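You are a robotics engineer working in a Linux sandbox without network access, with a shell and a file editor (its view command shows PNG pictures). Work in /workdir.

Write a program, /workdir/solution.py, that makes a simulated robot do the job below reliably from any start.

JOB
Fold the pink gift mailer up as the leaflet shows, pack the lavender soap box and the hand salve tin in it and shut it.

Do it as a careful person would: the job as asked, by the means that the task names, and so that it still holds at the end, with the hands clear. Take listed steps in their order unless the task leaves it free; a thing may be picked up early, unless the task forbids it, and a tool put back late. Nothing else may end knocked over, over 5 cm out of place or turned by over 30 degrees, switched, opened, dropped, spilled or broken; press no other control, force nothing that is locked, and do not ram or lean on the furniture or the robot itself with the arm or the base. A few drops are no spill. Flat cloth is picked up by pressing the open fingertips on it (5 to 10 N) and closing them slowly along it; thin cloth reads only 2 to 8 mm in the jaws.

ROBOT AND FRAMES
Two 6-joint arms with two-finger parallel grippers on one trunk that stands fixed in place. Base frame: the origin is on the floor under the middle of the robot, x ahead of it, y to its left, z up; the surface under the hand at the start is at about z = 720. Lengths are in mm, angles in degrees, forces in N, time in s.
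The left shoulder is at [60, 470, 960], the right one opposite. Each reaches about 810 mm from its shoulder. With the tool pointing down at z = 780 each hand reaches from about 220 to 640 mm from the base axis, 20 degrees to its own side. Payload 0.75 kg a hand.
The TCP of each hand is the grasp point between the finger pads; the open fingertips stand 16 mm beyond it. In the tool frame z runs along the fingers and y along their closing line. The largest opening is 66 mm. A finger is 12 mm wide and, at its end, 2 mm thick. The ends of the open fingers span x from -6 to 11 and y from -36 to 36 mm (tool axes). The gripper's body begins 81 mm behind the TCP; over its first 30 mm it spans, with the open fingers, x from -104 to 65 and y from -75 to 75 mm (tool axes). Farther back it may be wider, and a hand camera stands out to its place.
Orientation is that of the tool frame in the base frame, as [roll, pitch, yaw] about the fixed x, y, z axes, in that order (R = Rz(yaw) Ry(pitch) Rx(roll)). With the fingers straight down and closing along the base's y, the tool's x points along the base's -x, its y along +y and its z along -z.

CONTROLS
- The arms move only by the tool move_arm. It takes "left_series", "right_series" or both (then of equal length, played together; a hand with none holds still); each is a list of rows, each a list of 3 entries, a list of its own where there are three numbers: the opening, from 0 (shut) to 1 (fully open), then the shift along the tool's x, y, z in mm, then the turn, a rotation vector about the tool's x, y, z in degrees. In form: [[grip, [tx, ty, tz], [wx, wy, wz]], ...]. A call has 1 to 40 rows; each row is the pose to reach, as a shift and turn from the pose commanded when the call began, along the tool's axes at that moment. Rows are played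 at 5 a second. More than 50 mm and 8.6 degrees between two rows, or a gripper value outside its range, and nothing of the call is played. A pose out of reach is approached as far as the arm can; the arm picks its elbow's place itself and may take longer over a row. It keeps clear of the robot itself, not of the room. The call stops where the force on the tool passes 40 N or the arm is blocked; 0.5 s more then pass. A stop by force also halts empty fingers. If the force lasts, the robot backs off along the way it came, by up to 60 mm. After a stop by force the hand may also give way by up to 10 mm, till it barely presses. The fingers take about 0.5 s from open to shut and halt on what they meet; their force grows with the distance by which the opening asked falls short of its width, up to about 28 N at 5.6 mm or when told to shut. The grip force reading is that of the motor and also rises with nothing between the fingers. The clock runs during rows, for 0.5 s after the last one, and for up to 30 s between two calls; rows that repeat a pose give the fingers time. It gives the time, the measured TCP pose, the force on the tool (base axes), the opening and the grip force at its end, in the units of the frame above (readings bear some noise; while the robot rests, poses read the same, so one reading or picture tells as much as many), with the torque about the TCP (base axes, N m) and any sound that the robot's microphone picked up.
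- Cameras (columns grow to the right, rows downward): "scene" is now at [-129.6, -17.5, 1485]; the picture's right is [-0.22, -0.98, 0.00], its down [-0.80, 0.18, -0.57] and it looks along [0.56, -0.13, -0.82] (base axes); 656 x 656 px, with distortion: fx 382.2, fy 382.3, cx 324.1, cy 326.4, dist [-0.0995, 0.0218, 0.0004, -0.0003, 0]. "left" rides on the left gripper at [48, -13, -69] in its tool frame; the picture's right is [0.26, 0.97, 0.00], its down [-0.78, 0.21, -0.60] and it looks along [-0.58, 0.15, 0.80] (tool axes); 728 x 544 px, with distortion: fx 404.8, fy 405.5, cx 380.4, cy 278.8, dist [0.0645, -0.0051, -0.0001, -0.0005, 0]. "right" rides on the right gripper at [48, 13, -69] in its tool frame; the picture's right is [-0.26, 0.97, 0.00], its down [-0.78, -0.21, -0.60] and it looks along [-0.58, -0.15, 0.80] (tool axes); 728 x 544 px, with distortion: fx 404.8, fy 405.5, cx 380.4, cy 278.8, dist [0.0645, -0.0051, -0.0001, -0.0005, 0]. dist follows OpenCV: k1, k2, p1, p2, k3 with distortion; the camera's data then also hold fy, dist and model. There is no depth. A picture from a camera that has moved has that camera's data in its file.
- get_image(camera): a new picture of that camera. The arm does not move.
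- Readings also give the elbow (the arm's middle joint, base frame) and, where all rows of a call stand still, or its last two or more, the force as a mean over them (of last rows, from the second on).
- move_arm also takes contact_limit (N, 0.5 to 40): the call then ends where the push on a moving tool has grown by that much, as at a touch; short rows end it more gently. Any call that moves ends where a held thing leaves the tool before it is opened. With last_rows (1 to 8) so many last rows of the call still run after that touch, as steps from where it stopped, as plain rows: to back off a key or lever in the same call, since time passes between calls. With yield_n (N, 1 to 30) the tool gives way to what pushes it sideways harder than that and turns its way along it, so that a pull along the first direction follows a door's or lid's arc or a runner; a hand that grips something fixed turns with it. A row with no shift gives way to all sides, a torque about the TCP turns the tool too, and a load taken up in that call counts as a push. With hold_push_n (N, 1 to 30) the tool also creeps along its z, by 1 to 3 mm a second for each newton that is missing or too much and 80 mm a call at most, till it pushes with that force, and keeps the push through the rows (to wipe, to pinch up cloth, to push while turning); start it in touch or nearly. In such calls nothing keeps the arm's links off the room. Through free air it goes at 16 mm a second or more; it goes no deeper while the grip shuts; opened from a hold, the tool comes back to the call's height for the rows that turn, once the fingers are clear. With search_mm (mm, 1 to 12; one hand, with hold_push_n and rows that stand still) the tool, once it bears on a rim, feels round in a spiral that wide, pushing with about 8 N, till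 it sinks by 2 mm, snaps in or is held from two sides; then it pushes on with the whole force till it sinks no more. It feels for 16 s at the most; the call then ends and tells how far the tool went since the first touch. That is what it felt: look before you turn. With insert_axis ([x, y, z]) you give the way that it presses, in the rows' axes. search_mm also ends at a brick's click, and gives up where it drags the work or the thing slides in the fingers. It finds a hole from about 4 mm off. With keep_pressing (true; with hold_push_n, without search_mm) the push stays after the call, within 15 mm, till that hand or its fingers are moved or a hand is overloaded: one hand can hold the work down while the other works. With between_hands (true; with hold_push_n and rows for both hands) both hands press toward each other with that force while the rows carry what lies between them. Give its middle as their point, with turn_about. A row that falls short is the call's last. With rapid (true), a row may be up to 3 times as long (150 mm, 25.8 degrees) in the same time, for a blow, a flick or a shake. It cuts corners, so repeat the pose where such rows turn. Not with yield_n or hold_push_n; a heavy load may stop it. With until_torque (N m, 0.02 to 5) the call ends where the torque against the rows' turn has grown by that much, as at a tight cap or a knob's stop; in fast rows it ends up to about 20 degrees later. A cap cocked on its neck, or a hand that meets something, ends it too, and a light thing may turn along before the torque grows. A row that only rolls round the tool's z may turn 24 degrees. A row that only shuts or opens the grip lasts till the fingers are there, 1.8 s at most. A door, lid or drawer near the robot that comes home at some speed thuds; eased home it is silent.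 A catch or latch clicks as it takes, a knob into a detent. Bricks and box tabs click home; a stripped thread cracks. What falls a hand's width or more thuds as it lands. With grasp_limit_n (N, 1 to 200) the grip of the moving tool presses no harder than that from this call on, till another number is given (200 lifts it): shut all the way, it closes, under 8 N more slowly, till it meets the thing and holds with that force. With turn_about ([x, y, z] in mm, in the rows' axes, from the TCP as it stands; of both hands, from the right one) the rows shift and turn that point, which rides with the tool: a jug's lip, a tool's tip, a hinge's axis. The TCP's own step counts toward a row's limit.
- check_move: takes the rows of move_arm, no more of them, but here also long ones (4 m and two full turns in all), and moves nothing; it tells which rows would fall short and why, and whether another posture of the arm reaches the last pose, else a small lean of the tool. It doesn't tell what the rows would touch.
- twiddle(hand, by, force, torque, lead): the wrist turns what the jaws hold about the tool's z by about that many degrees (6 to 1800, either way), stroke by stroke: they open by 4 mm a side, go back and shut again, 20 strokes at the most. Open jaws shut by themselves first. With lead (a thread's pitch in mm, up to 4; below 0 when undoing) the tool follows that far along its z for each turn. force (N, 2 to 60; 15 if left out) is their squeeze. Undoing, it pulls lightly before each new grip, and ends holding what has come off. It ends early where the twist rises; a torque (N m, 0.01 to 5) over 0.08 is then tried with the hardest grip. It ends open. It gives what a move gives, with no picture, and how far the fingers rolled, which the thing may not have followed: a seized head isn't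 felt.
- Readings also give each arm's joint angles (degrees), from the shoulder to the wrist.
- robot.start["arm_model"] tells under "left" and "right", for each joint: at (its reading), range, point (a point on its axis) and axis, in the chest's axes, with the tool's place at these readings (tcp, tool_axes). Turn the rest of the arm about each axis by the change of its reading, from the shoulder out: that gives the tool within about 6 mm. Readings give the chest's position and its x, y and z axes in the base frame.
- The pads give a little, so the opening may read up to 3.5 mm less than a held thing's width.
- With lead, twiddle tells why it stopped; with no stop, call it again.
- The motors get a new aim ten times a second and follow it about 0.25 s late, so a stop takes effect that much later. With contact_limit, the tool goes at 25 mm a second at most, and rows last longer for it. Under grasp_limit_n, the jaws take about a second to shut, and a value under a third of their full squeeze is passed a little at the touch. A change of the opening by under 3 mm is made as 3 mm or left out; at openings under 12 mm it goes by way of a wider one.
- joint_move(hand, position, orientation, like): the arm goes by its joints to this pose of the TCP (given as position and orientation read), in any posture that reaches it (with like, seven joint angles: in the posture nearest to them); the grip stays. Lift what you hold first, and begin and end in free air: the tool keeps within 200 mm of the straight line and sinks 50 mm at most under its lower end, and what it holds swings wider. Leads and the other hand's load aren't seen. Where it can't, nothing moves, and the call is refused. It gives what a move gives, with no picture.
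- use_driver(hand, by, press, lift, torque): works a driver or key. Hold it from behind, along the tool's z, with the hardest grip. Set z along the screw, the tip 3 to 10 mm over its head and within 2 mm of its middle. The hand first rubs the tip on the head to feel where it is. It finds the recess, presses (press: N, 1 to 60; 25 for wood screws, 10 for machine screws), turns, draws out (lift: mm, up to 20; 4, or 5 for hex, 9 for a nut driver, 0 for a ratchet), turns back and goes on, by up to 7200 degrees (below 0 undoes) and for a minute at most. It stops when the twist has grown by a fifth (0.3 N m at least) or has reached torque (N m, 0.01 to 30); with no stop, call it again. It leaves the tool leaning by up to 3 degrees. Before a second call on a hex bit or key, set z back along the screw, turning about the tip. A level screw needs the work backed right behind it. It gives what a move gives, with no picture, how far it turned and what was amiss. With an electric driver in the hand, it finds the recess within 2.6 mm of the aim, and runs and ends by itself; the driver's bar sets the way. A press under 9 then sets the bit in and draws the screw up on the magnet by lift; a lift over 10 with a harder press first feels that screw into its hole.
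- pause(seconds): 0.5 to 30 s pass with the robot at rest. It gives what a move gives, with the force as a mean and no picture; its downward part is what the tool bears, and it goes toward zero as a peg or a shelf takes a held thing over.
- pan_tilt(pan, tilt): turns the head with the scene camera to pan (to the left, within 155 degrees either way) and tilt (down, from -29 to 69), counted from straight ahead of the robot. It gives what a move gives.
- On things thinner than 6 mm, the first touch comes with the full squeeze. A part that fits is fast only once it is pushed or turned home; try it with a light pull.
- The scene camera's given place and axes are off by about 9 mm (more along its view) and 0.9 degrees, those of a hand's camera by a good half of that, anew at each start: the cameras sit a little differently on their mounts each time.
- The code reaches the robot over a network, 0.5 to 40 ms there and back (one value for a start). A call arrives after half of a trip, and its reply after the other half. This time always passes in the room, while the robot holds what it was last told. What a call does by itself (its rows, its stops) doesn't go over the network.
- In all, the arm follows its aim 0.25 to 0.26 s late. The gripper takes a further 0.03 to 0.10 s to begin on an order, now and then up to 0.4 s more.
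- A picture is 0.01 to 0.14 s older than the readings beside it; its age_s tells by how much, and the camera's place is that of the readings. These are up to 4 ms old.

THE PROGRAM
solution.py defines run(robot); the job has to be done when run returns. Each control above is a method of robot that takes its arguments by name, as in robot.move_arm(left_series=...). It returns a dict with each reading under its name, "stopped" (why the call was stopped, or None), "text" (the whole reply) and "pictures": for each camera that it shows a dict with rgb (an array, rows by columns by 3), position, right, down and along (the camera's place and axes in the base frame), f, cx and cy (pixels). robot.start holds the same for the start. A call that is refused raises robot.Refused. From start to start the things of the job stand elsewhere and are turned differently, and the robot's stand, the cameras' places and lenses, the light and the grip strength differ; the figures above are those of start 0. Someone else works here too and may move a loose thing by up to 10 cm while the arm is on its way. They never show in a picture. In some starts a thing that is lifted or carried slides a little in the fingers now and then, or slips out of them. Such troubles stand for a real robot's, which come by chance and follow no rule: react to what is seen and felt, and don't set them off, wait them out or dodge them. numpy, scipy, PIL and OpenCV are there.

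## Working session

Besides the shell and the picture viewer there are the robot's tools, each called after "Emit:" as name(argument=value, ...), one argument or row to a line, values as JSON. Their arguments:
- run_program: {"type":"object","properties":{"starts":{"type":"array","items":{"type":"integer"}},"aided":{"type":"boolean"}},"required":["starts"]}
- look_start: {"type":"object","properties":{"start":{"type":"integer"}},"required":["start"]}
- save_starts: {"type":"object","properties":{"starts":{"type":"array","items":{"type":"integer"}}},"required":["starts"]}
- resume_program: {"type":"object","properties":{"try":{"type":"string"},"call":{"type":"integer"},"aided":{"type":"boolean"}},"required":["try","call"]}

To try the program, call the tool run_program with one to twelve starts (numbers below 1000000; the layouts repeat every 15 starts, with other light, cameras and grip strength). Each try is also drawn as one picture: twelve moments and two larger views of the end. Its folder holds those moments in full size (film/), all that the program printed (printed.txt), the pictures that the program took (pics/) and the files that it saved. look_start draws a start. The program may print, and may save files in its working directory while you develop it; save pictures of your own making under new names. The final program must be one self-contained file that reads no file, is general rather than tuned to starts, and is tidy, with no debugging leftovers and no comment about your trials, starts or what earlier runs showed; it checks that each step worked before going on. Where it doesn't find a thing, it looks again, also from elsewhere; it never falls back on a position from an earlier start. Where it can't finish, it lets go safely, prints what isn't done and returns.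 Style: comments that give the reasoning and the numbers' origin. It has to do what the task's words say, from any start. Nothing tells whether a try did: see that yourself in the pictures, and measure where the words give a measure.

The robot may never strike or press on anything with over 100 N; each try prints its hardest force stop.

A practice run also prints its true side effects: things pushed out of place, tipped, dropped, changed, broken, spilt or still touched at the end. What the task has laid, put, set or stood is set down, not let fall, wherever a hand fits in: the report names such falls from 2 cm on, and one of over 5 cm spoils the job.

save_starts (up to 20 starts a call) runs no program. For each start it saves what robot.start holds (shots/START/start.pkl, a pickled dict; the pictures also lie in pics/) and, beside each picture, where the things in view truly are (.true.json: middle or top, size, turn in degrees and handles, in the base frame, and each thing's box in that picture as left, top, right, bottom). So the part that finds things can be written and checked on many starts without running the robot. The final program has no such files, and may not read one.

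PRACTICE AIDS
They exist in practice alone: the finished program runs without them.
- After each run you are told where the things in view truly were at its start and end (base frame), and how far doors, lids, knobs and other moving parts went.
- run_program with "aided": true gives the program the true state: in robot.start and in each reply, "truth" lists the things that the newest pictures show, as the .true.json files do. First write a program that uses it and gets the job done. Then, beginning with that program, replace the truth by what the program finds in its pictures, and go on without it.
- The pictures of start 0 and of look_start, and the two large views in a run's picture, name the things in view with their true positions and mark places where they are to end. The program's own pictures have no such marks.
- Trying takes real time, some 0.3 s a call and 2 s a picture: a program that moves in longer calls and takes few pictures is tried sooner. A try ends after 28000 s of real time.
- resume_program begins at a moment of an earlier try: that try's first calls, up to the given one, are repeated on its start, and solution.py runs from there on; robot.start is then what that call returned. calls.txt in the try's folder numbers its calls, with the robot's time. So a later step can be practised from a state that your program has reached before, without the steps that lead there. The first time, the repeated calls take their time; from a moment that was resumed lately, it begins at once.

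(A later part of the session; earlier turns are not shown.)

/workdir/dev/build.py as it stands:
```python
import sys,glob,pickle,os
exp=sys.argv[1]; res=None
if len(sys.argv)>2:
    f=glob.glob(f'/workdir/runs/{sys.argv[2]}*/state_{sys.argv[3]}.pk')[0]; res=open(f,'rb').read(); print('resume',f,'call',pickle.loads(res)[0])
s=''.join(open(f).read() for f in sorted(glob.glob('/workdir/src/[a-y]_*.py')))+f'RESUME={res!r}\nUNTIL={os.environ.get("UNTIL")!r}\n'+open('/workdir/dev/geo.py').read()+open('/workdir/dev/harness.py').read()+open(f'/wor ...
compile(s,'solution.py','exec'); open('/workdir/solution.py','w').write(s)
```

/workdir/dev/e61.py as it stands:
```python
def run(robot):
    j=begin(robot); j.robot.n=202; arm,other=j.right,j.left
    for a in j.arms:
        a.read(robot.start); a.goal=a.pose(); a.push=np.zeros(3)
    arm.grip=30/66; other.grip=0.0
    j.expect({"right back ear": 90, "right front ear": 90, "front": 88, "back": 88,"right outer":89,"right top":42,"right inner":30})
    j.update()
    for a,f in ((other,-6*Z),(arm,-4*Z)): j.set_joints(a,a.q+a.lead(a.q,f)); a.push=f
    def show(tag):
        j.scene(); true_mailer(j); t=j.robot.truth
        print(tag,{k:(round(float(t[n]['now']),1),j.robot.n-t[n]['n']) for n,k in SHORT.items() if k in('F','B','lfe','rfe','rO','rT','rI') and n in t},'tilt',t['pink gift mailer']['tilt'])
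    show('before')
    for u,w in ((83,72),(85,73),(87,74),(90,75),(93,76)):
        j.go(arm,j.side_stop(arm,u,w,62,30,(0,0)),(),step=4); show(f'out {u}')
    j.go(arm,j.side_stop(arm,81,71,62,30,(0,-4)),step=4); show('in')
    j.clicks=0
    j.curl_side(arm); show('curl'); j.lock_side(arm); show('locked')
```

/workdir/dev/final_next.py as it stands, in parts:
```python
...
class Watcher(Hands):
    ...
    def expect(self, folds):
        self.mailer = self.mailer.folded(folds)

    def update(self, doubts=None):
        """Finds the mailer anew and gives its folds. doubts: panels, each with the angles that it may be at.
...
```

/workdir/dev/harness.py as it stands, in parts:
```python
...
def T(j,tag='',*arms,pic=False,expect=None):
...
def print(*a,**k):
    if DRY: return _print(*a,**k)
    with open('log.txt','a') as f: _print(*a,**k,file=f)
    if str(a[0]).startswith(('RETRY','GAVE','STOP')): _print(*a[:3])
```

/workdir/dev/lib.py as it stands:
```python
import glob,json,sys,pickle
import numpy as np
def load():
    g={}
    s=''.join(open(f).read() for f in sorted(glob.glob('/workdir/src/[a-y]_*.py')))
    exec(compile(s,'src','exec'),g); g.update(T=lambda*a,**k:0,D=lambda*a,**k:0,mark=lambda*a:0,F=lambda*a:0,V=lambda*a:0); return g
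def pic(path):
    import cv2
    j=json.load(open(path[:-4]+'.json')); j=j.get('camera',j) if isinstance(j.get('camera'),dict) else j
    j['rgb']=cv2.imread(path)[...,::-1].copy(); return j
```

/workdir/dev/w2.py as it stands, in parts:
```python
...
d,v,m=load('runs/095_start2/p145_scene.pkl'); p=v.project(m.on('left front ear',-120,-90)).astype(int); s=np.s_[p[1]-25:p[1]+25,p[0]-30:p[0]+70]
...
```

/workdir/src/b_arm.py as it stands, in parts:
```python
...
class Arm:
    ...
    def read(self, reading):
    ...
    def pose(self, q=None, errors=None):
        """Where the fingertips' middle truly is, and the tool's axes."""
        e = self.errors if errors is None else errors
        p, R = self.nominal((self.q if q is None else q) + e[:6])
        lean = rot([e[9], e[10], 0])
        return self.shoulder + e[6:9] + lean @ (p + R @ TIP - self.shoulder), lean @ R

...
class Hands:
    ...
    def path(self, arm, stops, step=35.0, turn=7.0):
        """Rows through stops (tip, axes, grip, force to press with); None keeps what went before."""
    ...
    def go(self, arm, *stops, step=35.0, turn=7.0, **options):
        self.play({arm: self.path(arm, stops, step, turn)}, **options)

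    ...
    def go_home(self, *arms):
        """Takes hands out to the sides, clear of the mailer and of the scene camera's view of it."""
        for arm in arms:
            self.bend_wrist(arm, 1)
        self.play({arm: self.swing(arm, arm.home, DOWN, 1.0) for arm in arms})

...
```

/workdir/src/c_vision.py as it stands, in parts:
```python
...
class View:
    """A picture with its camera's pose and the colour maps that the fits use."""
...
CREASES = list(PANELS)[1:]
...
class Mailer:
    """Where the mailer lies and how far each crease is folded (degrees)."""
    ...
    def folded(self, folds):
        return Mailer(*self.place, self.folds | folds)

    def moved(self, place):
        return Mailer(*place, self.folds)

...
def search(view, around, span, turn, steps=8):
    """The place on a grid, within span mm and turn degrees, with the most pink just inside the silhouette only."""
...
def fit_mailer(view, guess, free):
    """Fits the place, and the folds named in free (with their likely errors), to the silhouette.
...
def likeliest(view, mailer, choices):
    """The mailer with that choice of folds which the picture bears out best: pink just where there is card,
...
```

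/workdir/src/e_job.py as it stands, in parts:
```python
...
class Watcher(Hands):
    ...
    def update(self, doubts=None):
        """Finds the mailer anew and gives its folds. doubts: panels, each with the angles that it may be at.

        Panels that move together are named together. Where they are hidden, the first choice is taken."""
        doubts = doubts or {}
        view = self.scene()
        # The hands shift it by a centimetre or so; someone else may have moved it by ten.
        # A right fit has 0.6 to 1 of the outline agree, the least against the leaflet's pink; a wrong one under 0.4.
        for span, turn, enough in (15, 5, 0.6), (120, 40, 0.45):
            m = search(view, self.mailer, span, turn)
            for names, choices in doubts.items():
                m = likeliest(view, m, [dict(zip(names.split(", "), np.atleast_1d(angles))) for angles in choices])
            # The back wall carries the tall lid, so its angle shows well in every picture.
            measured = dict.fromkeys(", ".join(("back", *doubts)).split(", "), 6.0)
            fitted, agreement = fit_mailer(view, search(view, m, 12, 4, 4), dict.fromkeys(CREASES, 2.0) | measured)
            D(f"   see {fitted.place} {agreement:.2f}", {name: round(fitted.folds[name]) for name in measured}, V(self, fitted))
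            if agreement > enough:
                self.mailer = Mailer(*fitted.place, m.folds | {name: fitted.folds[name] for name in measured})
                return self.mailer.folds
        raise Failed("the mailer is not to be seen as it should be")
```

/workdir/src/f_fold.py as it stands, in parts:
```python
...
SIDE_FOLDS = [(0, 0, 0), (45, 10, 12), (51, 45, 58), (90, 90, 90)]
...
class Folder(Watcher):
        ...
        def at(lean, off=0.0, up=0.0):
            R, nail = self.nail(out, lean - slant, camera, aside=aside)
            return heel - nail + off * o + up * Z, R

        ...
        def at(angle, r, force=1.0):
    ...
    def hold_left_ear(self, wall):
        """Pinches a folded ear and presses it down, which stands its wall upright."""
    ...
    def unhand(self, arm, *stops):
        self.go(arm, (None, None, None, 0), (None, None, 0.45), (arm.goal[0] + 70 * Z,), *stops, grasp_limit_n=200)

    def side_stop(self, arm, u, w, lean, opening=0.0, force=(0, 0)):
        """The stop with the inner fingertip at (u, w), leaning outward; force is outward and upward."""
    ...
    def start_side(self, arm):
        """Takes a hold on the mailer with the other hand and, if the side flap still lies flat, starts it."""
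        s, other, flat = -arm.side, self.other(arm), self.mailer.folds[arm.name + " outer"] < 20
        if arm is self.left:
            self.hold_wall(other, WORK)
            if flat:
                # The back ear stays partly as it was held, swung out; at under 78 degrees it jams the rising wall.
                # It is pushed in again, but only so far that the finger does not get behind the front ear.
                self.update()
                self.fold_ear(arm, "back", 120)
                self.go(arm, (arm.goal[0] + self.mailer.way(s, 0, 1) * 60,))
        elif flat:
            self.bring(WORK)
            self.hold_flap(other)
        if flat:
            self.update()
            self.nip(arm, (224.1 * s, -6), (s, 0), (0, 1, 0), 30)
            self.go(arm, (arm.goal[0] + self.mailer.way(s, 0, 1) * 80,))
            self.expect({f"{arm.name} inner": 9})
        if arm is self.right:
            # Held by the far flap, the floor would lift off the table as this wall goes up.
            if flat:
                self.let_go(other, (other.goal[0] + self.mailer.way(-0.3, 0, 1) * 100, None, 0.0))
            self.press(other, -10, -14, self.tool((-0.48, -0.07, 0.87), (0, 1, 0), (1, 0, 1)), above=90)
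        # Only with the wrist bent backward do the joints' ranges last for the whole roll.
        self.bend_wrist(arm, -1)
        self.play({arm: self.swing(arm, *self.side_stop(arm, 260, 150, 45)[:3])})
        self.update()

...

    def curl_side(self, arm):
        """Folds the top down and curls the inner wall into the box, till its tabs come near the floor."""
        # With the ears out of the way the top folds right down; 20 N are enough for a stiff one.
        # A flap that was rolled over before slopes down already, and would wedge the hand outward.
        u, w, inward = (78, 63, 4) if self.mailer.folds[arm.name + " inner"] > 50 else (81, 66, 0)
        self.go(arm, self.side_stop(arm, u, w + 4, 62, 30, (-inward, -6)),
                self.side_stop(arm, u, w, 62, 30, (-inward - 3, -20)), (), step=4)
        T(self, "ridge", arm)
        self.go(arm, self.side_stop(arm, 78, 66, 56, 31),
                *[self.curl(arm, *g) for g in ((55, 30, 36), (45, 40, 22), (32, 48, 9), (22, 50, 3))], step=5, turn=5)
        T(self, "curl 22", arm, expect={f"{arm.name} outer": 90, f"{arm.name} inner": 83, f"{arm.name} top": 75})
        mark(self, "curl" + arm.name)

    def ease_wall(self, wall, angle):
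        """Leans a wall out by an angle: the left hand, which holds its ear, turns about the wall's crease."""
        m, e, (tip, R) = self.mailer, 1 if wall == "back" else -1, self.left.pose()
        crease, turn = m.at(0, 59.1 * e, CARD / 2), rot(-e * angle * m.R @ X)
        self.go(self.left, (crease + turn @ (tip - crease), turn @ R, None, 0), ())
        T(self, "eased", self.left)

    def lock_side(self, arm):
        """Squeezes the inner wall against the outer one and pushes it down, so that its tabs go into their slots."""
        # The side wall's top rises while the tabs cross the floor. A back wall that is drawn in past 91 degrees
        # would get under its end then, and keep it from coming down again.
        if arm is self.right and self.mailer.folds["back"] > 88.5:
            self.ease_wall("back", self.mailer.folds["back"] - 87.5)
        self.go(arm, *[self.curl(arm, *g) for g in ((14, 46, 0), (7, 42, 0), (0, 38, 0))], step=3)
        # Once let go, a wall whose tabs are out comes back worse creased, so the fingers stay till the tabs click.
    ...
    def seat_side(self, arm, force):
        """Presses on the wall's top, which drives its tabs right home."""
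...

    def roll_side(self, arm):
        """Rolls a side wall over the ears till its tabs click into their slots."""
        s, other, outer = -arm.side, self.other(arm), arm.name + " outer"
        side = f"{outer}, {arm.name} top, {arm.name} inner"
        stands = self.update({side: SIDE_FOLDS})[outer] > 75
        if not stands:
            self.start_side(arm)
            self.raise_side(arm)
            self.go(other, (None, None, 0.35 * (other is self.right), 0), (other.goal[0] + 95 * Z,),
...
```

Emit:
resume_program(
  try="runs/122_start314",
  call=244,
  aided=true,
)

```text
start 314: the program ran to its end; ended at 552 s after 12 calls; force stops 0; side effects: gift mailer left back ear is still touched; gift mailer left front ear is still touched; picture: runs/136_start314/film.png
truly, at the start (base frame, mm): pink gift mailer middle [345.0, -11.0, 721.0], turned -117.0 degrees; lavender soap box middle [314.0, -383.0, 733.0], turned -86.0 degrees; pink gift mailer inside top [349.0, -12.0, 723.0], turned -117.0 degrees; hand salve tin middle [407.0, -383.0, 732.0], turned -90.0 degrees; pink gift mailer front wall middle [265.0, 31.0, 721.0], turned to 0.0 degrees (shut 90.0, open 0.0); pink gift mailer right front ear middle [213.0, -73.0, 721.0], turned to -0.0 degrees (shut 90.0, open 0.0); pink gift mailer right outer wall middle [288.0, -122.0, 721.0], turned to -0.0 degrees (shut 90.0, open 0.0); pink gift mailer back wall middle [426.0, -52.0, 721.0], turned to -0.0 degrees (shut 90.0, open 0.0); pink gift mailer right wall top middle [272.0, -153.0, 721.0], turned to 0.0 degrees (shut 90.0, open 0.0); pink gift mailer left front ear middle [319.0, 134.0, 721.0], turned to -0.0 degrees (shut 90.0, open 0.0); pink gift mailer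 left outer wall middle [402.0, 101.0, 721.0], turned to -0.0 degrees (shut 90.0, open 0.0); pink gift mailer right back ear middle [371.0, -155.0, 721.0], turned to 0.0 degrees (shut 90.0, open 0.0); pink gift mailer right inner wall middle [256.0, -183.0, 721.0], turned to 0.0 degrees (shut 90.0, open 0.0); pink gift mailer left wall top middle [418.0, 132.0, 721.0], turned to 0.0 degrees (shut 90.0, open 0.0); pink gift mailer left back ear middle [478.0, 52.0, 721.0], turned to 0.0 degrees (shut 90.0, open 0.0); bamboo gift tray middle [359.0, -383.0, 725.0], turned -90.0 degrees
truly, at the end (base frame, mm): pink gift mailer middle [425.0, 0.0, 722.0], turned -82.0 degrees; lavender soap box middle [314.0, -383.0, 733.0], turned -86.0 degrees; pink gift mailer inside top [429.0, 0.0, 723.0], turned -82.0 degrees; hand salve tin middle [407.0, -383.0, 732.0], turned -90.0 degrees; pink gift mailer left outer wall middle [408.0, 124.0, 721.0], turned to 0.1 degrees (shut 90.0, open 0.0); pink gift mailer left lid wing middle [465.0, 112.0, 843.0], turned to 0.0 degrees (shut 90.0, open 0.0); pink gift mailer left inner wall middle [399.0, 192.0, 722.0], turned to 0.0 degrees (shut 90.0, open 0.0); pink gift mailer back wall middle [483.0, 8.0, 753.0], turned to 92.2 degrees (shut 90.0, open 0.0); pink gift mailer front wall middle [366.0, -8.0, 753.0], turned to 88.4 degrees (shut 90.0, open 0.0); pink gift mailer lid middle [479.0, 8.0, 842.0], turned to -0.2 degrees (shut 90.0, open 0.0); pink gift mailer tuck flap middle [476.0, 7.0, 927.0], turned to -0.0 degrees (shut 90.0, open 0.0); pink gift mailer right front ear middle [404.0, -96.0, 753.0], turned to 85.2 degrees (shut 90.0, open 0.0); pink gift mailer right inner wall middle [440.0, -106.0, 789.0], turned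 to 66.9 degrees (shut 90.0, open 0.0); pink gift mailer right outer wall middle [441.0, -113.0, 746.0], turned to 48.5 degrees (shut 90.0, open 0.0); pink gift mailer right lid wing middle [494.0, -97.0, 843.0], turned to 0.0 degrees (shut 90.0, open 0.0); bamboo gift tray middle [359.0, -383.0, 725.0], turned -90.0 degrees
truly, parts that move: pink gift mailer front wall turns from 90 (shut) to 0 (open) degrees: 0 at the start, 0 to 92.3 on the way, 88.4 at the end; pink gift mailer right front ear turns from 90 (shut) to 0 (open) degrees: -0 at the start, -0 to 88.3 on the way, 85.2 at the end; pink gift mailer right outer wall turns from 90 (shut) to 0 (open) degrees: -0 at the start, -0 to 50.1 on the way, 48.5 at the end; pink gift mailer back wall turns from 90 (shut) to 0 (open) degrees: -0 at the start, -0 to 92.2 on the way, 92.2 at the end; pink gift mailer right wall top turns from 90 (shut) to 0 (open) degrees: 0 at the start, 0 to 39.4 on the way, 39.4 at the end; pink gift mailer left front ear turns from 90 (shut) to 0 (open) degrees: -0 at the start, -0 to -0 on the way, -0 at the end; pink gift mailer left outer wall turns from 90 (shut) to 0 (open) degrees: -0 at the start, -0 to 0.1 on the way, 0.1 at the end; pink gift mailer right back ear turns from 90 (shut) to 0 (open) degrees: 0 at the start, 0 to 0 on the way, 0 at the end
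RETRY 256 the mailer is not to be seen as it should be
STOP the mailer is not to be seen as it should be
```

```bash
cd /workdir; grep -v "^   see" runs/136_start314/log.txt | cut -c1-130 | head -32
```

```text
[250] ear held: F=92 B=82 rfe=88 lbe=62 rO=50 rT=39 rI=67 | off [1.6 2.8] -0.6 | l miss [ 0 -4 0] F [-5 -4 9] w 2 f+/left front ea
[251] eased: F=88 rfe=85 | off [1.2 1.4] -0.5 tilt 1 z 722.0 | l miss [-0 0 -0] F [ 3 2 -3] w 2 f+/left front ear:-1 f-/left front
[255] ear held: B=92 lbe=72 rO=48 | off [2.6 1.2] -0.9 | l miss [-1 3 1] F [-0 2 9] w 2 f-/left back ear:-2
Trouble with right at 552 s: the mailer is not to be seen as it should be.
RETRY 256 the mailer is not to be seen as it should be [('roll_side', 1436), ('update', 926)]
[256] failed: | off [2.6 1.2] -0.9
MARK fail1 call 256 t 552.0
STOP the mailer is not to be seen as it should be
```

```bash
cd /workdir; head -3 runs/136_start314/log.txt | cut -c1-200; ls runs/136_start314/*.pkl runs/134_start314/p24*.pkl; cat > /tmp/t.py <<'E'
import sys,pickle,glob; sys.path.insert(0,'dev')
from lib import *; globals().update(load())
for f in [sorted(glob.glob('runs/136_start314/p*_scene.pkl'))[0],sorted(glob.glob('runs/134_start314/p*_scene.pkl'))[0]]:
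    d=pickle.load(open(f,'rb')); v=View(d['pic'],d['pose'],thin=3); m0=Mailer(*d['mailer'])
    m=search(v,m0,15,5); print(f,m0.place,m.place)
    names="right outer, right top, right inner".split(', ')
    print({k:round(x) for k,x in likeliest(v,m,[dict(zip(names,a)) for a in SIDE_FOLDS]).folds.items() if k in names})
    for a in SIDE_FOLDS:
        mm=m.folded(dict(zip(names,a))); fit,ag=fit_mailer(v,search(v,mm,12,4,4),dict.fromkeys(CREASES,2.0)|dict.fromkeys(['back']+names,6.0)); print(a,fit.place.round(1),round(ag,2))
im=d['pic']['rgb'][...,::-1].copy(); d=pickle.load(open(sorted(glob.glob('runs/136_start314/p*_scene.pkl'))[0],'rb')); v=View(d['pic'],d['pose'],thin=3)
a=d['pic']['rgb'][...,::-1][230:420,220:440]; p=np.dstack([v.pink*255,v.hidden*255,v.pink*0])[230:420,220:440]
cv2.imwrite('/tmp/v.png',cv2.resize(np.hstack([a,p.astype(np.uint8)]),None,fx=2.5,fy=2.5))
E
python3 /tmp/t.py
```

```text
   see [421.3   6.3 -80.8] 0.61 {'back': 82, 'right outer': 90, 'right top': 90, 'right inner': 90} err [-0.8 -0.5  0.2]
[250] ear held: F=92 B=82 rfe=88 lbe=62 rO=50 rT=39 rI=67 | off [1.6 2.8] -0.6 | l miss [ 0 -4 0] F [-5 -4 9] w 2 f+/left front ear:-1 f-/left front ear:-0
[251] eased: F=88 rfe=85 | off [1.2 1.4] -0.5 tilt 1 z 722.0 | l miss [-0 0 -0] F [ 3 2 -3] w 2 f+/left front ear:-1 f-/left front ear:-0
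runs/134_start314/p247_scene.pkl
runs/136_start314/p247_scene.pkl
runs/136_start314/p256_scene.pkl
runs/136_start314/p247_scene.pkl [418.   3. -81.] [427.375   4.875 -79.75 ]
{'right outer': 90, 'right top': 90, 'right inner': 90}
(0, 0, 0) [421.4   6.4 -80.7] 0.59
(45, 10, 12) [421.2   6.5 -80.8] 0.65
(51, 45, 58) [421.6   6.  -80.6] 0.81
(90, 90, 90) [421.3   6.3 -80.8] 0.61
runs/134_start314/p247_scene.pkl [418.   3. -81.] [425.5    6.75 -81.  ]
{'right outer': 51, 'right top': 45, 'right inner': 58}
(0, 0, 0) [421.4   6.5 -80.7] 0.58
(45, 10, 12) [421.3   6.6 -80.8] 0.63
(51, 45, 58) [421.6   6.3 -80.6] 0.8
(90, 90, 90) [421.4   6.5 -80.7] 0.6
```

View /tmp/v.png

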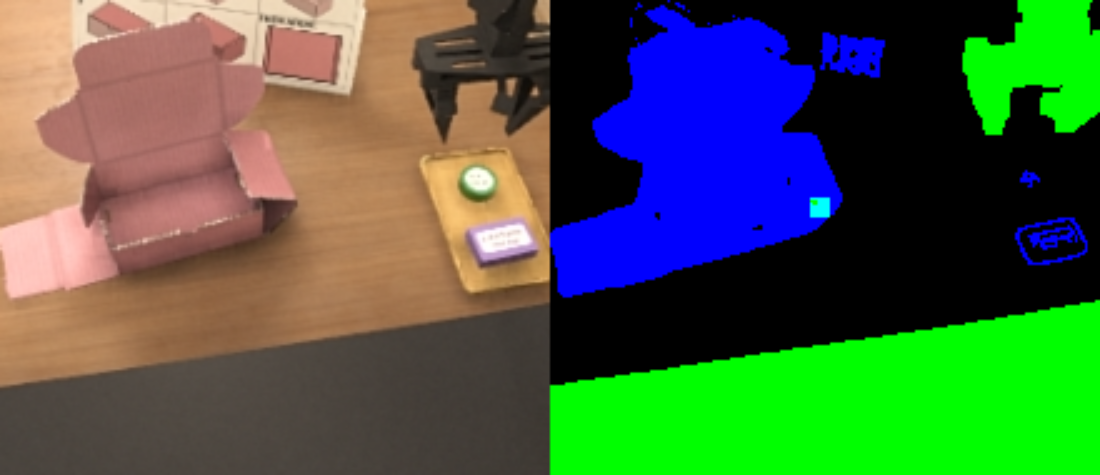

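```bash
cd /workdir; cat > /tmp/t.py <<'E'
import sys,pickle,glob,builtins,re; sys.path.insert(0,'dev')
from lib import *; G=load(); globals().update(G)
LG=likeliest.__globals__
def scores(v,m,ch):
    out=[]
    def mymin(*a,key=None):
        if key is None: return builtins.min(*a)
        s=[key(x) for x in a[0]]; out.extend(s); return a[0][int(np.argmin(s))]
    LG['min']=mymin; likeliest(v,m,ch); del LG['min']; return np.array(out)
fs=sorted(glob.glob('runs/13[46]_start314/p*_scene.pkl'))
for r in ('126_start314','126_start315','126_start254','133_start315'):
    L=open(f'runs/{r}/log.txt').read()
    for n in re.findall(r'\[(\d+)\] DONE the (?:right|left) wall',L): fs+=glob.glob(f'runs/{r}/p{int(n):03d}_scene.pkl')
for f in fs:
    d=pickle.load(open(f,'rb')); t={x['name'].replace('pink gift mailer ',''):x for x in d['truth']}
    if min(np.hypot(*h[0][:2]-np.array(d['mailer'][:2])) for h in d['hands'][1:])<250: continue
    v=View(d['pic'],d['pose'],thin=3); m0=Mailer(*d['mailer'])
    s='left' if m0.folds['left outer']>70 else 'right'
    names=[s+' outer',s+' top',s+' inner']; ch=[dict(zip(names,a)) for a in SIDE_FOLDS]
    m=search(v,m0,15,5); m2=m.moved(fit_mailer(v,m,dict.fromkeys(CREASES,2.0)|{'back':6.0})[0].place)
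    a,b=scores(v,m,ch),scores(v,m2,ch)
    print(f[5:-10],s[0],round(t.get(s+' outer wall',{}).get('now',-1)),(m2.place-m.place).round(),(a-a.min()).round(),(b-b.min()).round())
E
python3 /tmp/t.py
```

```text
134_start314/p247 r 50 [-4. -0.  0.] [595. 366.   0. 105.] [624. 405.   0. 129.]
134_start314/p254 r 50 [-4. -3. -1.] [502. 326.   0.  92.] [588. 434.   0. 141.]
134_start314/p303 r -1 [ -2. -18.  -1.] [473. 253.   0. 157.] [627. 406.   0. 136.]
134_start314/p309 r 51 [-3. -6.  0.] [548. 370.   0. 199.] [608. 421.   0. 157.]
134_start314/p316 r 51 [-1. -1.  0.] [574. 444.   0. 182.] [582. 448.   0. 167.]
134_start314/p361 r -1 [-5. -3. -1.] [592. 378.   0. 173.] [618. 442.   0. 161.]
134_start314/p367 r 51 [-3.  3.  1.] [556. 391.   0.  97.] [609. 435.   0. 176.]
134_start314/p374 r 51 [-3. -1.  0.] [567. 428.   0. 172.] [576. 452.   0. 174.]
134_start314/p419 r -1 [-3. -9. -0.] [551. 334.   0. 162.] [591. 374.   0. 145.]
136_start314/p247 r 50 [-6.  1. -1.] [500. 279.  24.   0.] [632. 413.   0. 128.]
136_start314/p256 r 48 [-7.  4. -1.] [561. 323.   0.  42.] [674. 450.   0. 171.]
126_start314/p217 r -1 [-3. -2.  1.] [761. 576. 292.   0.] [766. 588. 303.   0.]
126_start314/p267 l 90 [-5. -1.  1.] [779. 623. 298.   0.] [783. 631. 306.   0.]
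126_start315/p214 r 90 [-4. -4. -0.] [1086.  828.  411.    0.] [1137.  890.  487.    0.]
126_start315/p266 l 90 [-5.  3. -0.] [1164.  931.  491.    0.] [1195.  971.  513.    0.]
126_start254/p212 r -1 [-0. -2.  1.] [1050.  784.  392.    0.] [1075.  809.  417.    0.]
126_start254/p262 l 90 [2. 1. 0.] [1057.  811.  391.    0.] [1078.  836.  400.    0.]
133_start315/p216 r -1 [-4. -3.  0.] [1127.  838.  434.    0.] [1143.  867.  466.    0.]
```

```bash
cd /workdir; python3 - <<'E'
import sys
sys.path.insert(0,'dev'); from ed import sub
sub('e_job.py','''            m = search(view, self.mailer, span, turn)
            for names''','''            m = search(view, self.mailer, span, turn)
            if doubts:
                # The search misses by up to 7 mm, enough to make a wrong fold look as good as the right one.
                m = m.moved(fit_mailer(view, m, dict.fromkeys(CREASES, 2.0) | {"back": 6.0})[0].place)
            for names''')
E
cat > /tmp/t2.py <<'E'
exec(open('/tmp/t.py').read().split("fs=sorted")[0])
pairs = [(wall, ear) for ear in (85, -8) for wall in (82, 76, 88)]
for r in ('126_start314','126_start315','126_start254','126_start311','115_start302','110_start104'):
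    L=open(f'runs/{r}/log.txt').read(); out=[]
    for n,s,k in re.findall(r'\[(\d+)\] DONE the (right|left) (ears|wing)',L):
        d=pickle.load(open(f'runs/{r}/p{int(n):03d}_scene.pkl','rb')); v=View(d['pic'],d['pose'],thin=3); m0=Mailer(*d['mailer'])
        m=search(v,m0,15,5); m2=m.moved(fit_mailer(v,m,dict.fromkeys(CREASES,2.0)|{'back':6.0})[0].place)
        sets=[([{s+' wing':90},{s+' wing':0}],1)] if k=='wing' else [([{s+' back ear':85},{s+' back ear':-8}],1),([{'front':w,s+' front ear':e} for w,e in pairs],3)]
        for ch,g in sets:
            a,b=scores(v,m,ch),scores(v,m2,ch); out.append(f"{s[0]}{list(ch[0])[-1].split()[1][0]} {a[g:].min()-a[:g].min():.0f}>{b[g:].min()-b[:g].min():.0f}")
    print(r,' | '.join(out))
E
python3 /tmp/t2.py; python3 dev/build.py e62 130_start314 astride
```

```text
126_start314 rb 180>207 | rf 30>72 | lb 239>238 | lf 106>108 | rw 327>334 | lw 312>345
126_start315 rb 270>260 | rf 77>105 | lb 335>332 | lf 144>149 | rw 472>468 | lw 482>500
126_start254 rb 257>240 | rf 81>91 | lb 319>306 | lf 130>137 | rw 435>442 | lw 461>459
126_start311 rb 318>286 | rf 89>105 | lb 339>323 | lf 133>145 | rw 493>492 | lw 455>461
115_start302 rb 176>157 | rf 41>58 | lb 216>213 | lf 60>75
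110_start104 rb 165>181 | rf 8>-3 | lb 226>236 | lf 95>85 | rw 318>309 | lw 342>353
resume /workdir/runs/130_start314/state_astride.pk call 194
```

Emit:
resume_program(
  try="runs/122_start314",
  call=244,
  aided=true,
)

```text
start 314: the program ran to its end; ended at 567 s after 16 calls; force stops 0; side effects: gift mailer right side is still touched; picture: runs/137_start314/film.png
truly, at the start (base frame, mm): pink gift mailer middle [345.0, -11.0, 721.0], turned -117.0 degrees; lavender soap box middle [314.0, -383.0, 733.0], turned -86.0 degrees; pink gift mailer inside top [349.0, -12.0, 723.0], turned -117.0 degrees; hand salve tin middle [407.0, -383.0, 732.0], turned -90.0 degrees; pink gift mailer front wall middle [265.0, 31.0, 721.0], turned to 0.0 degrees (shut 90.0, open 0.0); pink gift mailer right front ear middle [213.0, -73.0, 721.0], turned to -0.0 degrees (shut 90.0, open 0.0); pink gift mailer right outer wall middle [288.0, -122.0, 721.0], turned to -0.0 degrees (shut 90.0, open 0.0); pink gift mailer back wall middle [426.0, -52.0, 721.0], turned to -0.0 degrees (shut 90.0, open 0.0); pink gift mailer right wall top middle [272.0, -153.0, 721.0], turned to 0.0 degrees (shut 90.0, open 0.0); pink gift mailer left front ear middle [319.0, 134.0, 721.0], turned to -0.0 degrees (shut 90.0, open 0.0); pink gift mailer left outer wall middle [402.0, 101.0, 721.0], turned to -0.0 degrees (shut 90.0, open 0.0); pink gift mailer right back ear middle [371.0, -155.0, 721.0], turned to 0.0 degrees (shut 90.0, open 0.0); pink gift mailer right inner wall middle [256.0, -183.0, 721.0], turned to 0.0 degrees (shut 90.0, open 0.0); pink gift mailer left wall top middle [418.0, 132.0, 721.0], turned to 0.0 degrees (shut 90.0, open 0.0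); pink gift mailer left back ear middle [478.0, 52.0, 721.0], turned to 0.0 degrees (shut 90.0, open 0.0); bamboo gift tray middle [359.0, -383.0, 725.0], turned -90.0 degrees
truly, at the end (base frame, mm): pink gift mailer middle [418.0, 44.0, 722.0], turned -85.0 degrees; lavender soap box middle [314.0, -383.0, 733.0], turned -86.0 degrees; pink gift mailer inside top [422.0, 44.0, 723.0], turned -85.0 degrees; hand salve tin middle [407.0, -383.0, 732.0], turned -90.0 degrees; pink gift mailer right wall top middle [430.0, -84.0, 778.0], turned to 39.4 degrees (shut 90.0, open 0.0); pink gift mailer right inner wall middle [427.0, -54.0, 790.0], turned to 66.9 degrees (shut 90.0, open 0.0); pink gift mailer right outer wall middle [428.0, -67.0, 748.0], turned to 55.8 degrees (shut 90.0, open 0.0); pink gift mailer front wall middle [356.0, 38.0, 753.0], turned to 85.0 degrees (shut 90.0, open 0.0); pink gift mailer left outer wall middle [407.0, 168.0, 721.0], turned to 0.2 degrees (shut 90.0, open 0.0); pink gift mailer right lid wing middle [508.0, -53.0, 841.0], turned to 0.0 degrees (shut 90.0, open 0.0); pink gift mailer back wall middle [482.0, 50.0, 753.0], turned to 79.5 degrees (shut 90.0, open 0.0); pink gift mailer left wall top middle [403.0, 203.0, 722.0], turned to 0.4 degrees (shut 90.0, open 0.0); pink gift mailer lid middle [499.0, 52.0, 840.0], turned to -0.3 degrees (shut 90.0, open 0.0); pink gift mailer left lid wing middle [489.0, 156.0, 841.0], turned to 0.0 degrees (shut 90.0, open 0.0); pink gift mailer left inner wall middle [400.0, 237.0, 722.0], turned to 0.0 degrees (shut 90.0, open 0.0); pink gift mailer tuck flap middle [515.0, 53.0, 924.0], turned to -0.0 degrees (shut 90.0, open 0.0)
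truly, parts that move: pink gift mailer front wall turns from 90 (shut) to 0 (open) degrees: 0 at the start, 0 to 86.1 on the way, 85 at the end; pink gift mailer right front ear turns from 90 (shut) to 0 (open) degrees: -0 at the start, -0 to 90.8 on the way, 83.8 at the end; pink gift mailer right outer wall turns from 90 (shut) to 0 (open) degrees: -0 at the start, -0 to 90.4 on the way, 55.8 at the end; pink gift mailer back wall turns from 90 (shut) to 0 (open) degrees: -0 at the start, -0 to 83.3 on the way, 79.5 at the end; pink gift mailer right wall top turns from 90 (shut) to 0 (open) degrees: 0 at the start, 0 to 39.4 on the way, 39.4 at the end; pink gift mailer left front ear turns from 90 (shut) to 0 (open) degrees: -0 at the start, -0 to -0 on the way, -0 at the end; pink gift mailer left outer wall turns from 90 (shut) to 0 (open) degrees: -0 at the start, -0 to 0.2 on the way, 0.2 at the end; pink gift mailer right back ear turns from 90 (shut) to 0 (open) degrees: 0 at the start, 0 to 0 on the way, 0 at the end
RETRY 260 the fingers missed the left front ear
STOP the fingers missed the left front ear
```

```bash
cd /workdir; grep -v "^   see" runs/137_start314/log.txt | cut -c1-130 | head -32
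```

```text
[256] astride: F=85 B=80 rfe=91 lbe=62 rO=90 rT=39 rI=67 | off [-0.8 0.4] -0.3 | r miss [ 0 -1 1] F [ 2 2 -3] w 30 f-/right outer:
[260] ear held: rfe=84 rO=56 | off [-41.5 0.9] -3.6 | l miss [-4 -2 -7] F [-3 -2 1] w 0
Trouble with right at 567 s: the fingers missed the left front ear.
RETRY 260 the fingers missed the left front ear [('roll_side', 1431), ('hold_left_ear', 1274), ('check', 57)]
[260] failed: | off [-41.5 0.9] -3.6
MARK fail1 call 260 t 567.3
STOP the fingers missed the left front ear
```

```bash
cd /workdir; cp /tmp/f_fold_before_hook.py src/f_fold.py; python3 - <<'E'
import sys
sys.path.insert(0,'dev'); from ed import sub
sub('f_fold.py','''        # With the ears out of the way the top folds right down; 20 N are enough for a stiff one.
        self.go(arm, self.side_stop(arm, 81, 70, 62, 30, (0, -6)), self.side_stop(arm, 81, 66, 62, 30, (-3, -20)), (),
                step=4)
''','''        # With the ears out of the way the top folds right down; 20 N are enough for a stiff one.
        press = [(81, 70, 62, 30, (0, -6)), (81, 66, 62, 30, (-3, -20))]
        if self.mailer.folds[arm.name + " inner"] > 50:
            # A hooked flap leans out by 6 degrees under the waiting hand and would come down on the ears.
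            press = [(81, 75, 62, 30, (0, 0)), (79, 72, 62, 30, (-2, 0)), (79, 66, 62, 30, (-4, -6)),
                     (79, 62, 62, 30, (-8, -20))]
        self.go(arm, *[self.side_stop(arm, *stop) for stop in press], (), step=4)
''')
E
python3 dev/build.py e62 130_start314 astride
```

```text
resume /workdir/runs/130_start314/state_astride.pk call 194
```

Emit:
resume_program(
  try="runs/122_start314",
  call=244,
  aided=true,
)

```text
start 314: the program ran to its end; ended at 647 s after 64 calls; force stops 0; side effects: gift mailer front is still touched; gift mailer left front ear is still touched; picture: runs/138_start314/film.png
truly, at the start (base frame, mm): pink gift mailer middle [345.0, -11.0, 721.0], turned -117.0 degrees; lavender soap box middle [314.0, -383.0, 733.0], turned -86.0 degrees; pink gift mailer inside top [349.0, -12.0, 723.0], turned -117.0 degrees; hand salve tin middle [407.0, -383.0, 732.0], turned -90.0 degrees; pink gift mailer front wall middle [265.0, 31.0, 721.0], turned to 0.0 degrees (shut 90.0, open 0.0); pink gift mailer right front ear middle [213.0, -73.0, 721.0], turned to -0.0 degrees (shut 90.0, open 0.0); pink gift mailer right outer wall middle [288.0, -122.0, 721.0], turned to -0.0 degrees (shut 90.0, open 0.0); pink gift mailer back wall middle [426.0, -52.0, 721.0], turned to -0.0 degrees (shut 90.0, open 0.0); pink gift mailer right wall top middle [272.0, -153.0, 721.0], turned to 0.0 degrees (shut 90.0, open 0.0); pink gift mailer left front ear middle [319.0, 134.0, 721.0], turned to -0.0 degrees (shut 90.0, open 0.0); pink gift mailer left outer wall middle [402.0, 101.0, 721.0], turned to -0.0 degrees (shut 90.0, open 0.0); pink gift mailer right back ear middle [371.0, -155.0, 721.0],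 turned to 0.0 degrees (shut 90.0, open 0.0); pink gift mailer right inner wall middle [256.0, -183.0, 721.0], turned to 0.0 degrees (shut 90.0, open 0.0); pink gift mailer left wall top middle [418.0, 132.0, 721.0], turned to 0.0 degrees (shut 90.0, open 0.0); pink gift mailer left back ear middle [478.0, 52.0, 721.0], turned to 0.0 degrees (shut 90.0, open 0.0); bamboo gift tray middle [359.0, -383.0, 725.0], turned -90.0 degrees
truly, at the end (base frame, mm): pink gift mailer middle [402.0, 20.0, 744.0], turned -104.0 degrees; lavender soap box middle [314.0, -383.0, 733.0], turned -86.0 degrees; pink gift mailer inside top [407.0, 19.0, 744.0], turned -104.0 degrees; hand salve tin middle [407.0, -383.0, 732.0], turned -90.0 degrees; pink gift mailer left back ear middle [483.0, 97.0, 761.0], turned to 80.0 degrees (shut 90.0, open 0.0); pink gift mailer left front ear middle [377.0, 99.0, 799.0], turned to 140.8 degrees (shut 90.0, open 0.0); pink gift mailer left outer wall middle [434.0, 141.0, 744.0], turned to 0.3 degrees (shut 90.0, open 0.0); pink gift mailer front wall middle [343.0, 35.0, 797.0], turned to 56.2 degrees (shut 90.0, open 0.0); pink gift mailer left inner wall middle [451.0, 208.0, 746.0], turned to 0.8 degrees (shut 90.0, open 0.0); pink gift mailer back wall middle [478.0, 1.0, 743.0], turned to 65.7 degrees (shut 90.0, open 0.0); pink gift mailer left lid wing middle [568.0, 86.0, 804.0], turned to 0.0 degrees (shut 90.0, open 0.0); pink gift mailer lid middle [541.0, -16.0, 803.0], turned to -2.4 degrees (shut 90.0, open 0.0); pink gift mailer right front ear middle [345.0, -61.0, 801.0], turned to 83.1 degrees (shut 90.0, open 0.0); pink gift mailer right back ear middle [436.0, -86.0, 761.0], turned to 78.9 degrees (shut 90.0, open 0.0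); pink gift mailer right outer wall middle [384.0, -91.0, 767.0], turned to 53.7 degrees (shut 90.0, open 0.0); pink gift mailer tuck flap middle [603.0, -32.0, 859.0], turned to -0.0 degrees (shut 90.0, open 0.0)
truly, parts that move: pink gift mailer front wall turns from 90 (shut) to 0 (open) degrees: 0 at the start, 0 to 91.7 on the way, 56.2 at the end; pink gift mailer right front ear turns from 90 (shut) to 0 (open) degrees: -0 at the start, -0 to 103.5 on the way, 83.1 at the end; pink gift mailer right outer wall turns from 90 (shut) to 0 (open) degrees: -0 at the start, -0 to 101.9 on the way, 53.7 at the end; pink gift mailer back wall turns from 90 (shut) to 0 (open) degrees: -0 at the start, -0 to 91.7 on the way, 65.7 at the end; pink gift mailer right wall top turns from 90 (shut) to 0 (open) degrees: 0 at the start, -99.2 to 69.4 on the way, -41.4 at the end; pink gift mailer left front ear turns from 90 (shut) to 0 (open) degrees: -0 at the start, -0 to 140.8 on the way, 140.8 at the end; pink gift mailer left outer wall turns from 90 (shut) to 0 (open) degrees: -0 at the start, -0 to 8.3 on the way, 0.3 at the end; pink gift mailer right back ear turns from 90 (shut) to 0 (open) degrees: 0 at the start, 0 to 78.9 on the way, 78.9 at the end
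RETRY 308 the mailer is not to be seen as it should be
STOP the mailer is not to be seen as it should be
```

```bash
cd /workdir; grep -v "^   see" runs/138_start314/log.txt | cut -c1-130 | head -36
```

```text
[256] bent: F=85 B=80 rfe=90 lbe=62 rO=90 rT=39 rI=67 | off [-0.5 0.2] -0.1 | r miss [-0 -2 -2] F [1 0 1] w 40 f-/right outer:0
[257] astride: rfe=88 rO=84 rT=49 rI=70 | off [-1.1 0.3] -0.2 | r miss [ 3 -2 -5] F [-1 2 -1] w 30 f-/right outer:1 f+/right inner
[261] ear held: F=92 rT=48 | off [-0.7 0.2] -0.1 | l miss [-1 -3 -0] F [-4 -4 7] w 3 f+/left front ear:-2
[262] eased: F=89 | off [-1.8 -0.4] 0.8 | l miss [-1 -0 -0] F [ 4 2 -2] w 2 f+/left front ear:-2 f-/left front ear:0
[266] ear held: B=92 rT=46 | off [-1.6 -0.5] -0.8 | l miss [-3 4 1] F [-0 1 8] w 2 f+/left back ear:-4 f-/left front ear:-0
[268] ridge: rO=87 rT=69 rI=75 | off [-0.5 0.3] -0.3 | r miss [ 1 -0 -3] F [10 4 20] w 35 f-/right outer:0 f+/right top:-0 f+/righ
   MSG 269 stopped in row 28 (right hand): the held thing left the tool; the commanded pose is now the measured one
[271] curl 22: lid=-1 rfe=89 rO=88 rT=60 rI=98 | off [-0.1 0.3] -0.3 | r miss [-0 0 0] F [ 3 -2 1] w 29 f-/right outer:-0 f+/right
MARK curlright call 271 t 590.2
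[272] eased: B=90 rW=-1 | off [-0.1 0.3] -0.3 | l miss [-0 -1 -1] F [-0 -0 -4] w 3 f+/left back ear:-5
[274] squeezed: rO=90 rT=67 rI=113 | off [ 0.6 -0.4] -1.7 tilt 2 z 728.0 | r miss [-0 -2 0] F [-2 1 0] w 8 f+/right back ear:-3 f-
[276] slid 0 ff 8.2: B=89 | off [ 1.5 -1.6] -1.2 tilt 1 z 723.0 | r miss [ 2 -3 -2] F [ 1 -2 11] w 9 f+/right back ear:-4 f-/right
[277] eased: B=86 | off [ 1.6 -2.2] -1.0 tilt 1 z 723.0 | l miss [ 0 -1 -0] F [ 0 -0 -3] w 3 f+/left back ear:-4
[279] squeezed: B=84 | off [4.8 2.8] 0.6 tilt 2 z 730.0 | r miss [ 4 -2 -4] F [-2 3 -4] w 8 f+/right back ear:-3 f-/right outer:-2
[281] slid 0 ff 8.2: | off [3.4 0.6] 0.2 tilt 2 z 724.0 | r miss [ 4 -4 -5] F [ 3 -4 11] w 9 f+/right back ear:-3 f-/right outer:0
[282] eased: B=83 rT=68 rI=112 | off [3.1 0.2] 0.5 tilt 1 z 723.0 | l miss [ 0 -2 -1] F [ 0 -1 -3] w 3 f+/left back ear:-3
[284] squeezed: rT=67 rI=113 | off [5. 5.6] 0.7 tilt 3 z 735.0 | r miss [ 4 -0 -3] F [-3 2 -3] w 9 f+/right back ear:-1 f-/right o
[286] slid 0 ff 13.6: | off [5.4 1.7] 0.1 tilt 3 z 726.0 | r miss [ 6 -6 -9] F [ 3 -4 8] w 9 f+/front:-2 f+/right back ear:-2 f-/r
[288] squeezed: F=88 | off [6. 8.1] 1.7 tilt 3 z 736.0 | r miss [ 5 -1 -5] F [-3 2 -5] w 8 f-/right outer:-1 f-/right top:-1 f+/ri
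[290] slid 0 ff 7.0: | off [5.8 5.9] 1.2 tilt 2 z 729.0 | r miss [ 6 -4 -8] F [ 1 -1 2] w 9 f+/front:-4 f+/right back ear:0 f-/rig
[292] squeezed: F=85 | off [5.6 9.7] 2.2 tilt 3 z 735.0 | r miss [ 5 -0 -4] F [-2 0 -3] w 8 f-/right outer:-1 f-/right top:-1 f+/r
[294] slid 0 ff 8.7: | off [5. 7.] 1.2 tilt 3 z 727.0 | r miss [ 6 -4 -9] F [ 0 -1 5] w 9 f+/front:-3 f-/right outer:1 f+/right in
   MSG 296 stopped in row 13 (left hand): the held thing left the tool; the commanded pose is now the measured one
[300] seated: F=29 B=67 rfe=104 rO=102 rT=-99 rI=105 lO=8 | off [-17.1 -5.4] -25.8 tilt 45 z 763.0 | r miss [-11 19 43] F [ 3 1 35
   MSG 301 stopped in row 8 (right hand): the held thing left the tool; the commanded pose is now the measured one
Trouble with right at 647 s: the mailer is not to be seen as it should be.
RETRY 308 the mailer is not to be seen as it should be [('roll_side', 1448), ('update', 929)]
[308] failed: F=56 B=66 lid=-2 rfe=83 rbe=79 lfe=141 lbe=80 rO=54 rT=-41 rI=66 lO=0 | off [-19.6 -17.4] -22.4 tilt 22 z 744.0
MARK fail1 call 308 t 647.3
STOP the mailer is not to be seen as it should be
```

```bash
cd /workdir; cp /tmp/f_fold_before_hook.py src/f_fold.py; python3 - <<'E'
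import sys
sys.path.insert(0,'dev'); from ed import sub
sub('f_fold.py','''    def curl_side(self, arm):
        """Folds the top down and curls the inner wall into the box, till its tabs come near the floor."""
''','''    def stand_walls(self, arm):
        """Gets the front and back walls upright for this hand's side wall; a finished side wall holds them so."""
        if arm is self.right:
            # While a wall leans out by 7 degrees or more, its ear stands too high for the side wall to go down.
            self.hold_left_ear("front")
            # With its ear on the floor the wall leans in by 2.3 degrees; from 1.3 on, the inner side wall lands on it.
            self.ease_wall("front", 5)
            self.unhand(self.left)
            self.hold_left_ear("back")
        else:
            self.go_home(self.right)
        self.expect({f"{arm.name} back ear": 90, f"{arm.name} front ear": 90, "front": 88, "back": 88})
        self.update()

    def press_top(self, arm):
        """Folds the side wall's top down, and tells whether it went."""
''')
sub('f_fold.py','''        T(self, "ridge", arm)
''','''        T(self, "ridge", arm)
        # The fingertip then sinks 7 mm below its aim, but not at all where the flap lies on a wall or an ear.
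        down = arm.pose()[0][2] < arm.goal[0][2] - 3.5
        if not down:
            self.go(arm, self.side_stop(arm, 81, 71, 62, 30, (0, -4)), step=4)
        return down

    def curl_side(self, arm):
        """Curls the inner wall into the box, till its tabs come near the floor."""
        # With the top not folded first, the inner crease would take the fold for good, and the tabs stay too high.
        for _ in range(2):
            if self.press_top(arm):
                break
            print(f"The top of the {arm.name} wall did not go down.")
            if arm is self.right:
                self.unhand(self.left)
            self.stand_walls(arm)
        else:
            self.press_top(arm)
''')
s=open('src/f_fold.py').read()
i=s.index('''        if arm is self.right:
            # While a wall leans out''',s.index('def roll_side')); k=s.index('''        if arm is self.right:
            self.unhand(other, (self.mailer.at(-250''')
s=s[:i]+'''        self.stand_walls(arm)
        self.clicks = 0
        if not stands:
            self.curl_side(arm)
            self.lock_side(arm)
        # The wall stands only with its tabs in their slots, but they may be no more than half in till they click.
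        for force in 15, 21:
            if self.clicks or self.update({side: SIDE_FOLDS[::-1]})[outer] > 75:
                self.seat_side(arm, force)
            if self.clicks:
                break
'''+s[k:]
open('src/f_fold.py','w').write(s)
s=open('dev/e61.py').read()
s=s[:s.index("    for u,w in")]+'''    j.clicks=0
    j.curl_side(arm); show('curl'); j.lock_side(arm); show('locked')
'''
s=s.replace("    for a,f in ((other","    arm.goal=j.side_stop(arm,81,71,62,30)[:2]\n    for a,f in ((other")
open('dev/e61.py','w').write(s)
E
python3 dev/build.py e61 130_start314 astride
```

```text
resume /workdir/runs/130_start314/state_astride.pk call 194
```

Emit:
resume_program(
  try="runs/122_start314",
  call=202,
  aided=true,
)

```text
start 314: the program ran to its end; ended at 499 s after 26 calls; force stops 0; side effects: gift mailer left back ear is still touched; picture: runs/139_start314/film.png
truly, at the start (base frame, mm): pink gift mailer middle [345.0, -11.0, 721.0], turned -117.0 degrees; lavender soap box middle [314.0, -383.0, 733.0], turned -86.0 degrees; pink gift mailer inside top [349.0, -12.0, 723.0], turned -117.0 degrees; hand salve tin middle [407.0, -383.0, 732.0], turned -90.0 degrees; pink gift mailer front wall middle [265.0, 31.0, 721.0], turned to 0.0 degrees (shut 90.0, open 0.0); pink gift mailer right front ear middle [213.0, -73.0, 721.0], turned to -0.0 degrees (shut 90.0, open 0.0); pink gift mailer right outer wall middle [288.0, -122.0, 721.0], turned to -0.0 degrees (shut 90.0, open 0.0); pink gift mailer back wall middle [426.0, -52.0, 721.0], turned to -0.0 degrees (shut 90.0, open 0.0); pink gift mailer right wall top middle [272.0, -153.0, 721.0], turned to 0.0 degrees (shut 90.0, open 0.0); pink gift mailer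 left front ear middle [319.0, 134.0, 721.0], turned to -0.0 degrees (shut 90.0, open 0.0); pink gift mailer left outer wall middle [402.0, 101.0, 721.0], turned to -0.0 degrees (shut 90.0, open 0.0); pink gift mailer right back ear middle [371.0, -155.0, 721.0], turned to 0.0 degrees (shut 90.0, open 0.0); pink gift mailer right inner wall middle [256.0, -183.0, 721.0], turned to 0.0 degrees (shut 90.0, open 0.0); pink gift mailer left wall top middle [418.0, 132.0, 721.0], turned to 0.0 degrees (shut 90.0, open 0.0); pink gift mailer left back ear middle [478.0, 52.0, 721.0], turned to 0.0 degrees (shut 90.0, open 0.0); bamboo gift tray middle [359.0, -383.0, 725.0], turned -90.0 degrees
truly, at the end (base frame, mm): pink gift mailer middle [415.0, 9.0, 724.0], turned -90.0 degrees; lavender soap box middle [314.0, -383.0, 733.0], turned -86.0 degrees; pink gift mailer inside top [419.0, 9.0, 725.0], turned -90.0 degrees; hand salve tin middle [407.0, -383.0, 732.0], turned -90.0 degrees; pink gift mailer left back ear middle [450.0, 108.0, 754.0], turned to 71.5 degrees (shut 90.0, open 0.0); pink gift mailer right wall top middle [416.0, -81.0, 787.0], turned to 80.6 degrees (shut 90.0, open 0.0); pink gift mailer right lid wing middle [479.0, -96.0, 845.0], turned to -1.2 degrees (shut 90.0, open 0.0); pink gift mailer left front ear middle [381.0, 101.0, 755.0], turned to 85.9 degrees (shut 90.0, open 0.0); pink gift mailer left outer wall middle [415.0, 134.0, 724.0], turned to 0.8 degrees (shut 90.0, open 0.0); pink gift mailer left lid wing middle [477.0, 115.0, 845.0], turned to 0.0 degrees (shut 90.0, open 0.0); pink gift mailer left wall top middle [415.0, 169.0, 725.0], turned to 0.5 degrees (shut 90.0, open 0.0); pink gift mailer right outer wall middle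 [416.0, -84.0, 755.0], turned to 89.6 degrees (shut 90.0, open 0.0); pink gift mailer right inner wall middle [416.0, -77.0, 757.0], turned to 98.7 degrees (shut 90.0, open 0.0); pink gift mailer right back ear middle [449.0, -81.0, 754.0], turned to 89.5 degrees (shut 90.0, open 0.0); pink gift mailer left inner wall middle [414.0, 203.0, 725.0], turned to 0.1 degrees (shut 90.0, open 0.0); pink gift mailer back wall middle [475.0, 10.0, 755.0], turned to 88.9 degrees (shut 90.0, open 0.0)
truly, parts that move: pink gift mailer front wall turns from 90 (shut) to 0 (open) degrees: 0 at the start, 0 to 148.7 on the way, 87.9 at the end; pink gift mailer right front ear turns from 90 (shut) to 0 (open) degrees: -0 at the start, -28.8 to 163 on the way, 90 at the end; pink gift mailer right outer wall turns from 90 (shut) to 0 (open) degrees: -0 at the start, -0 to 90.9 on the way, 89.6 at the end; pink gift mailer back wall turns from 90 (shut) to 0 (open) degrees: -0 at the start, -0 to 142.3 on the way, 88.9 at the end; pink gift mailer right wall top turns from 90 (shut) to 0 (open) degrees: 0 at the start, -1.2 to 98.4 on the way, 80.6 at the end; pink gift mailer left front ear turns from 90 (shut) to 0 (open) degrees: -0 at the start, -28.8 to 168.3 on the way, 85.9 at the end; pink gift mailer left outer wall turns from 90 (shut) to 0 (open) degrees: -0 at the start, -3.6 to 2.1 on the way, 0.8 at the end; pink gift mailer right back ear turns from 90 (shut) to 0 (open) degrees: 0 at the start, -46.5 to 156.4 on the way, 89.5 at the end
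```

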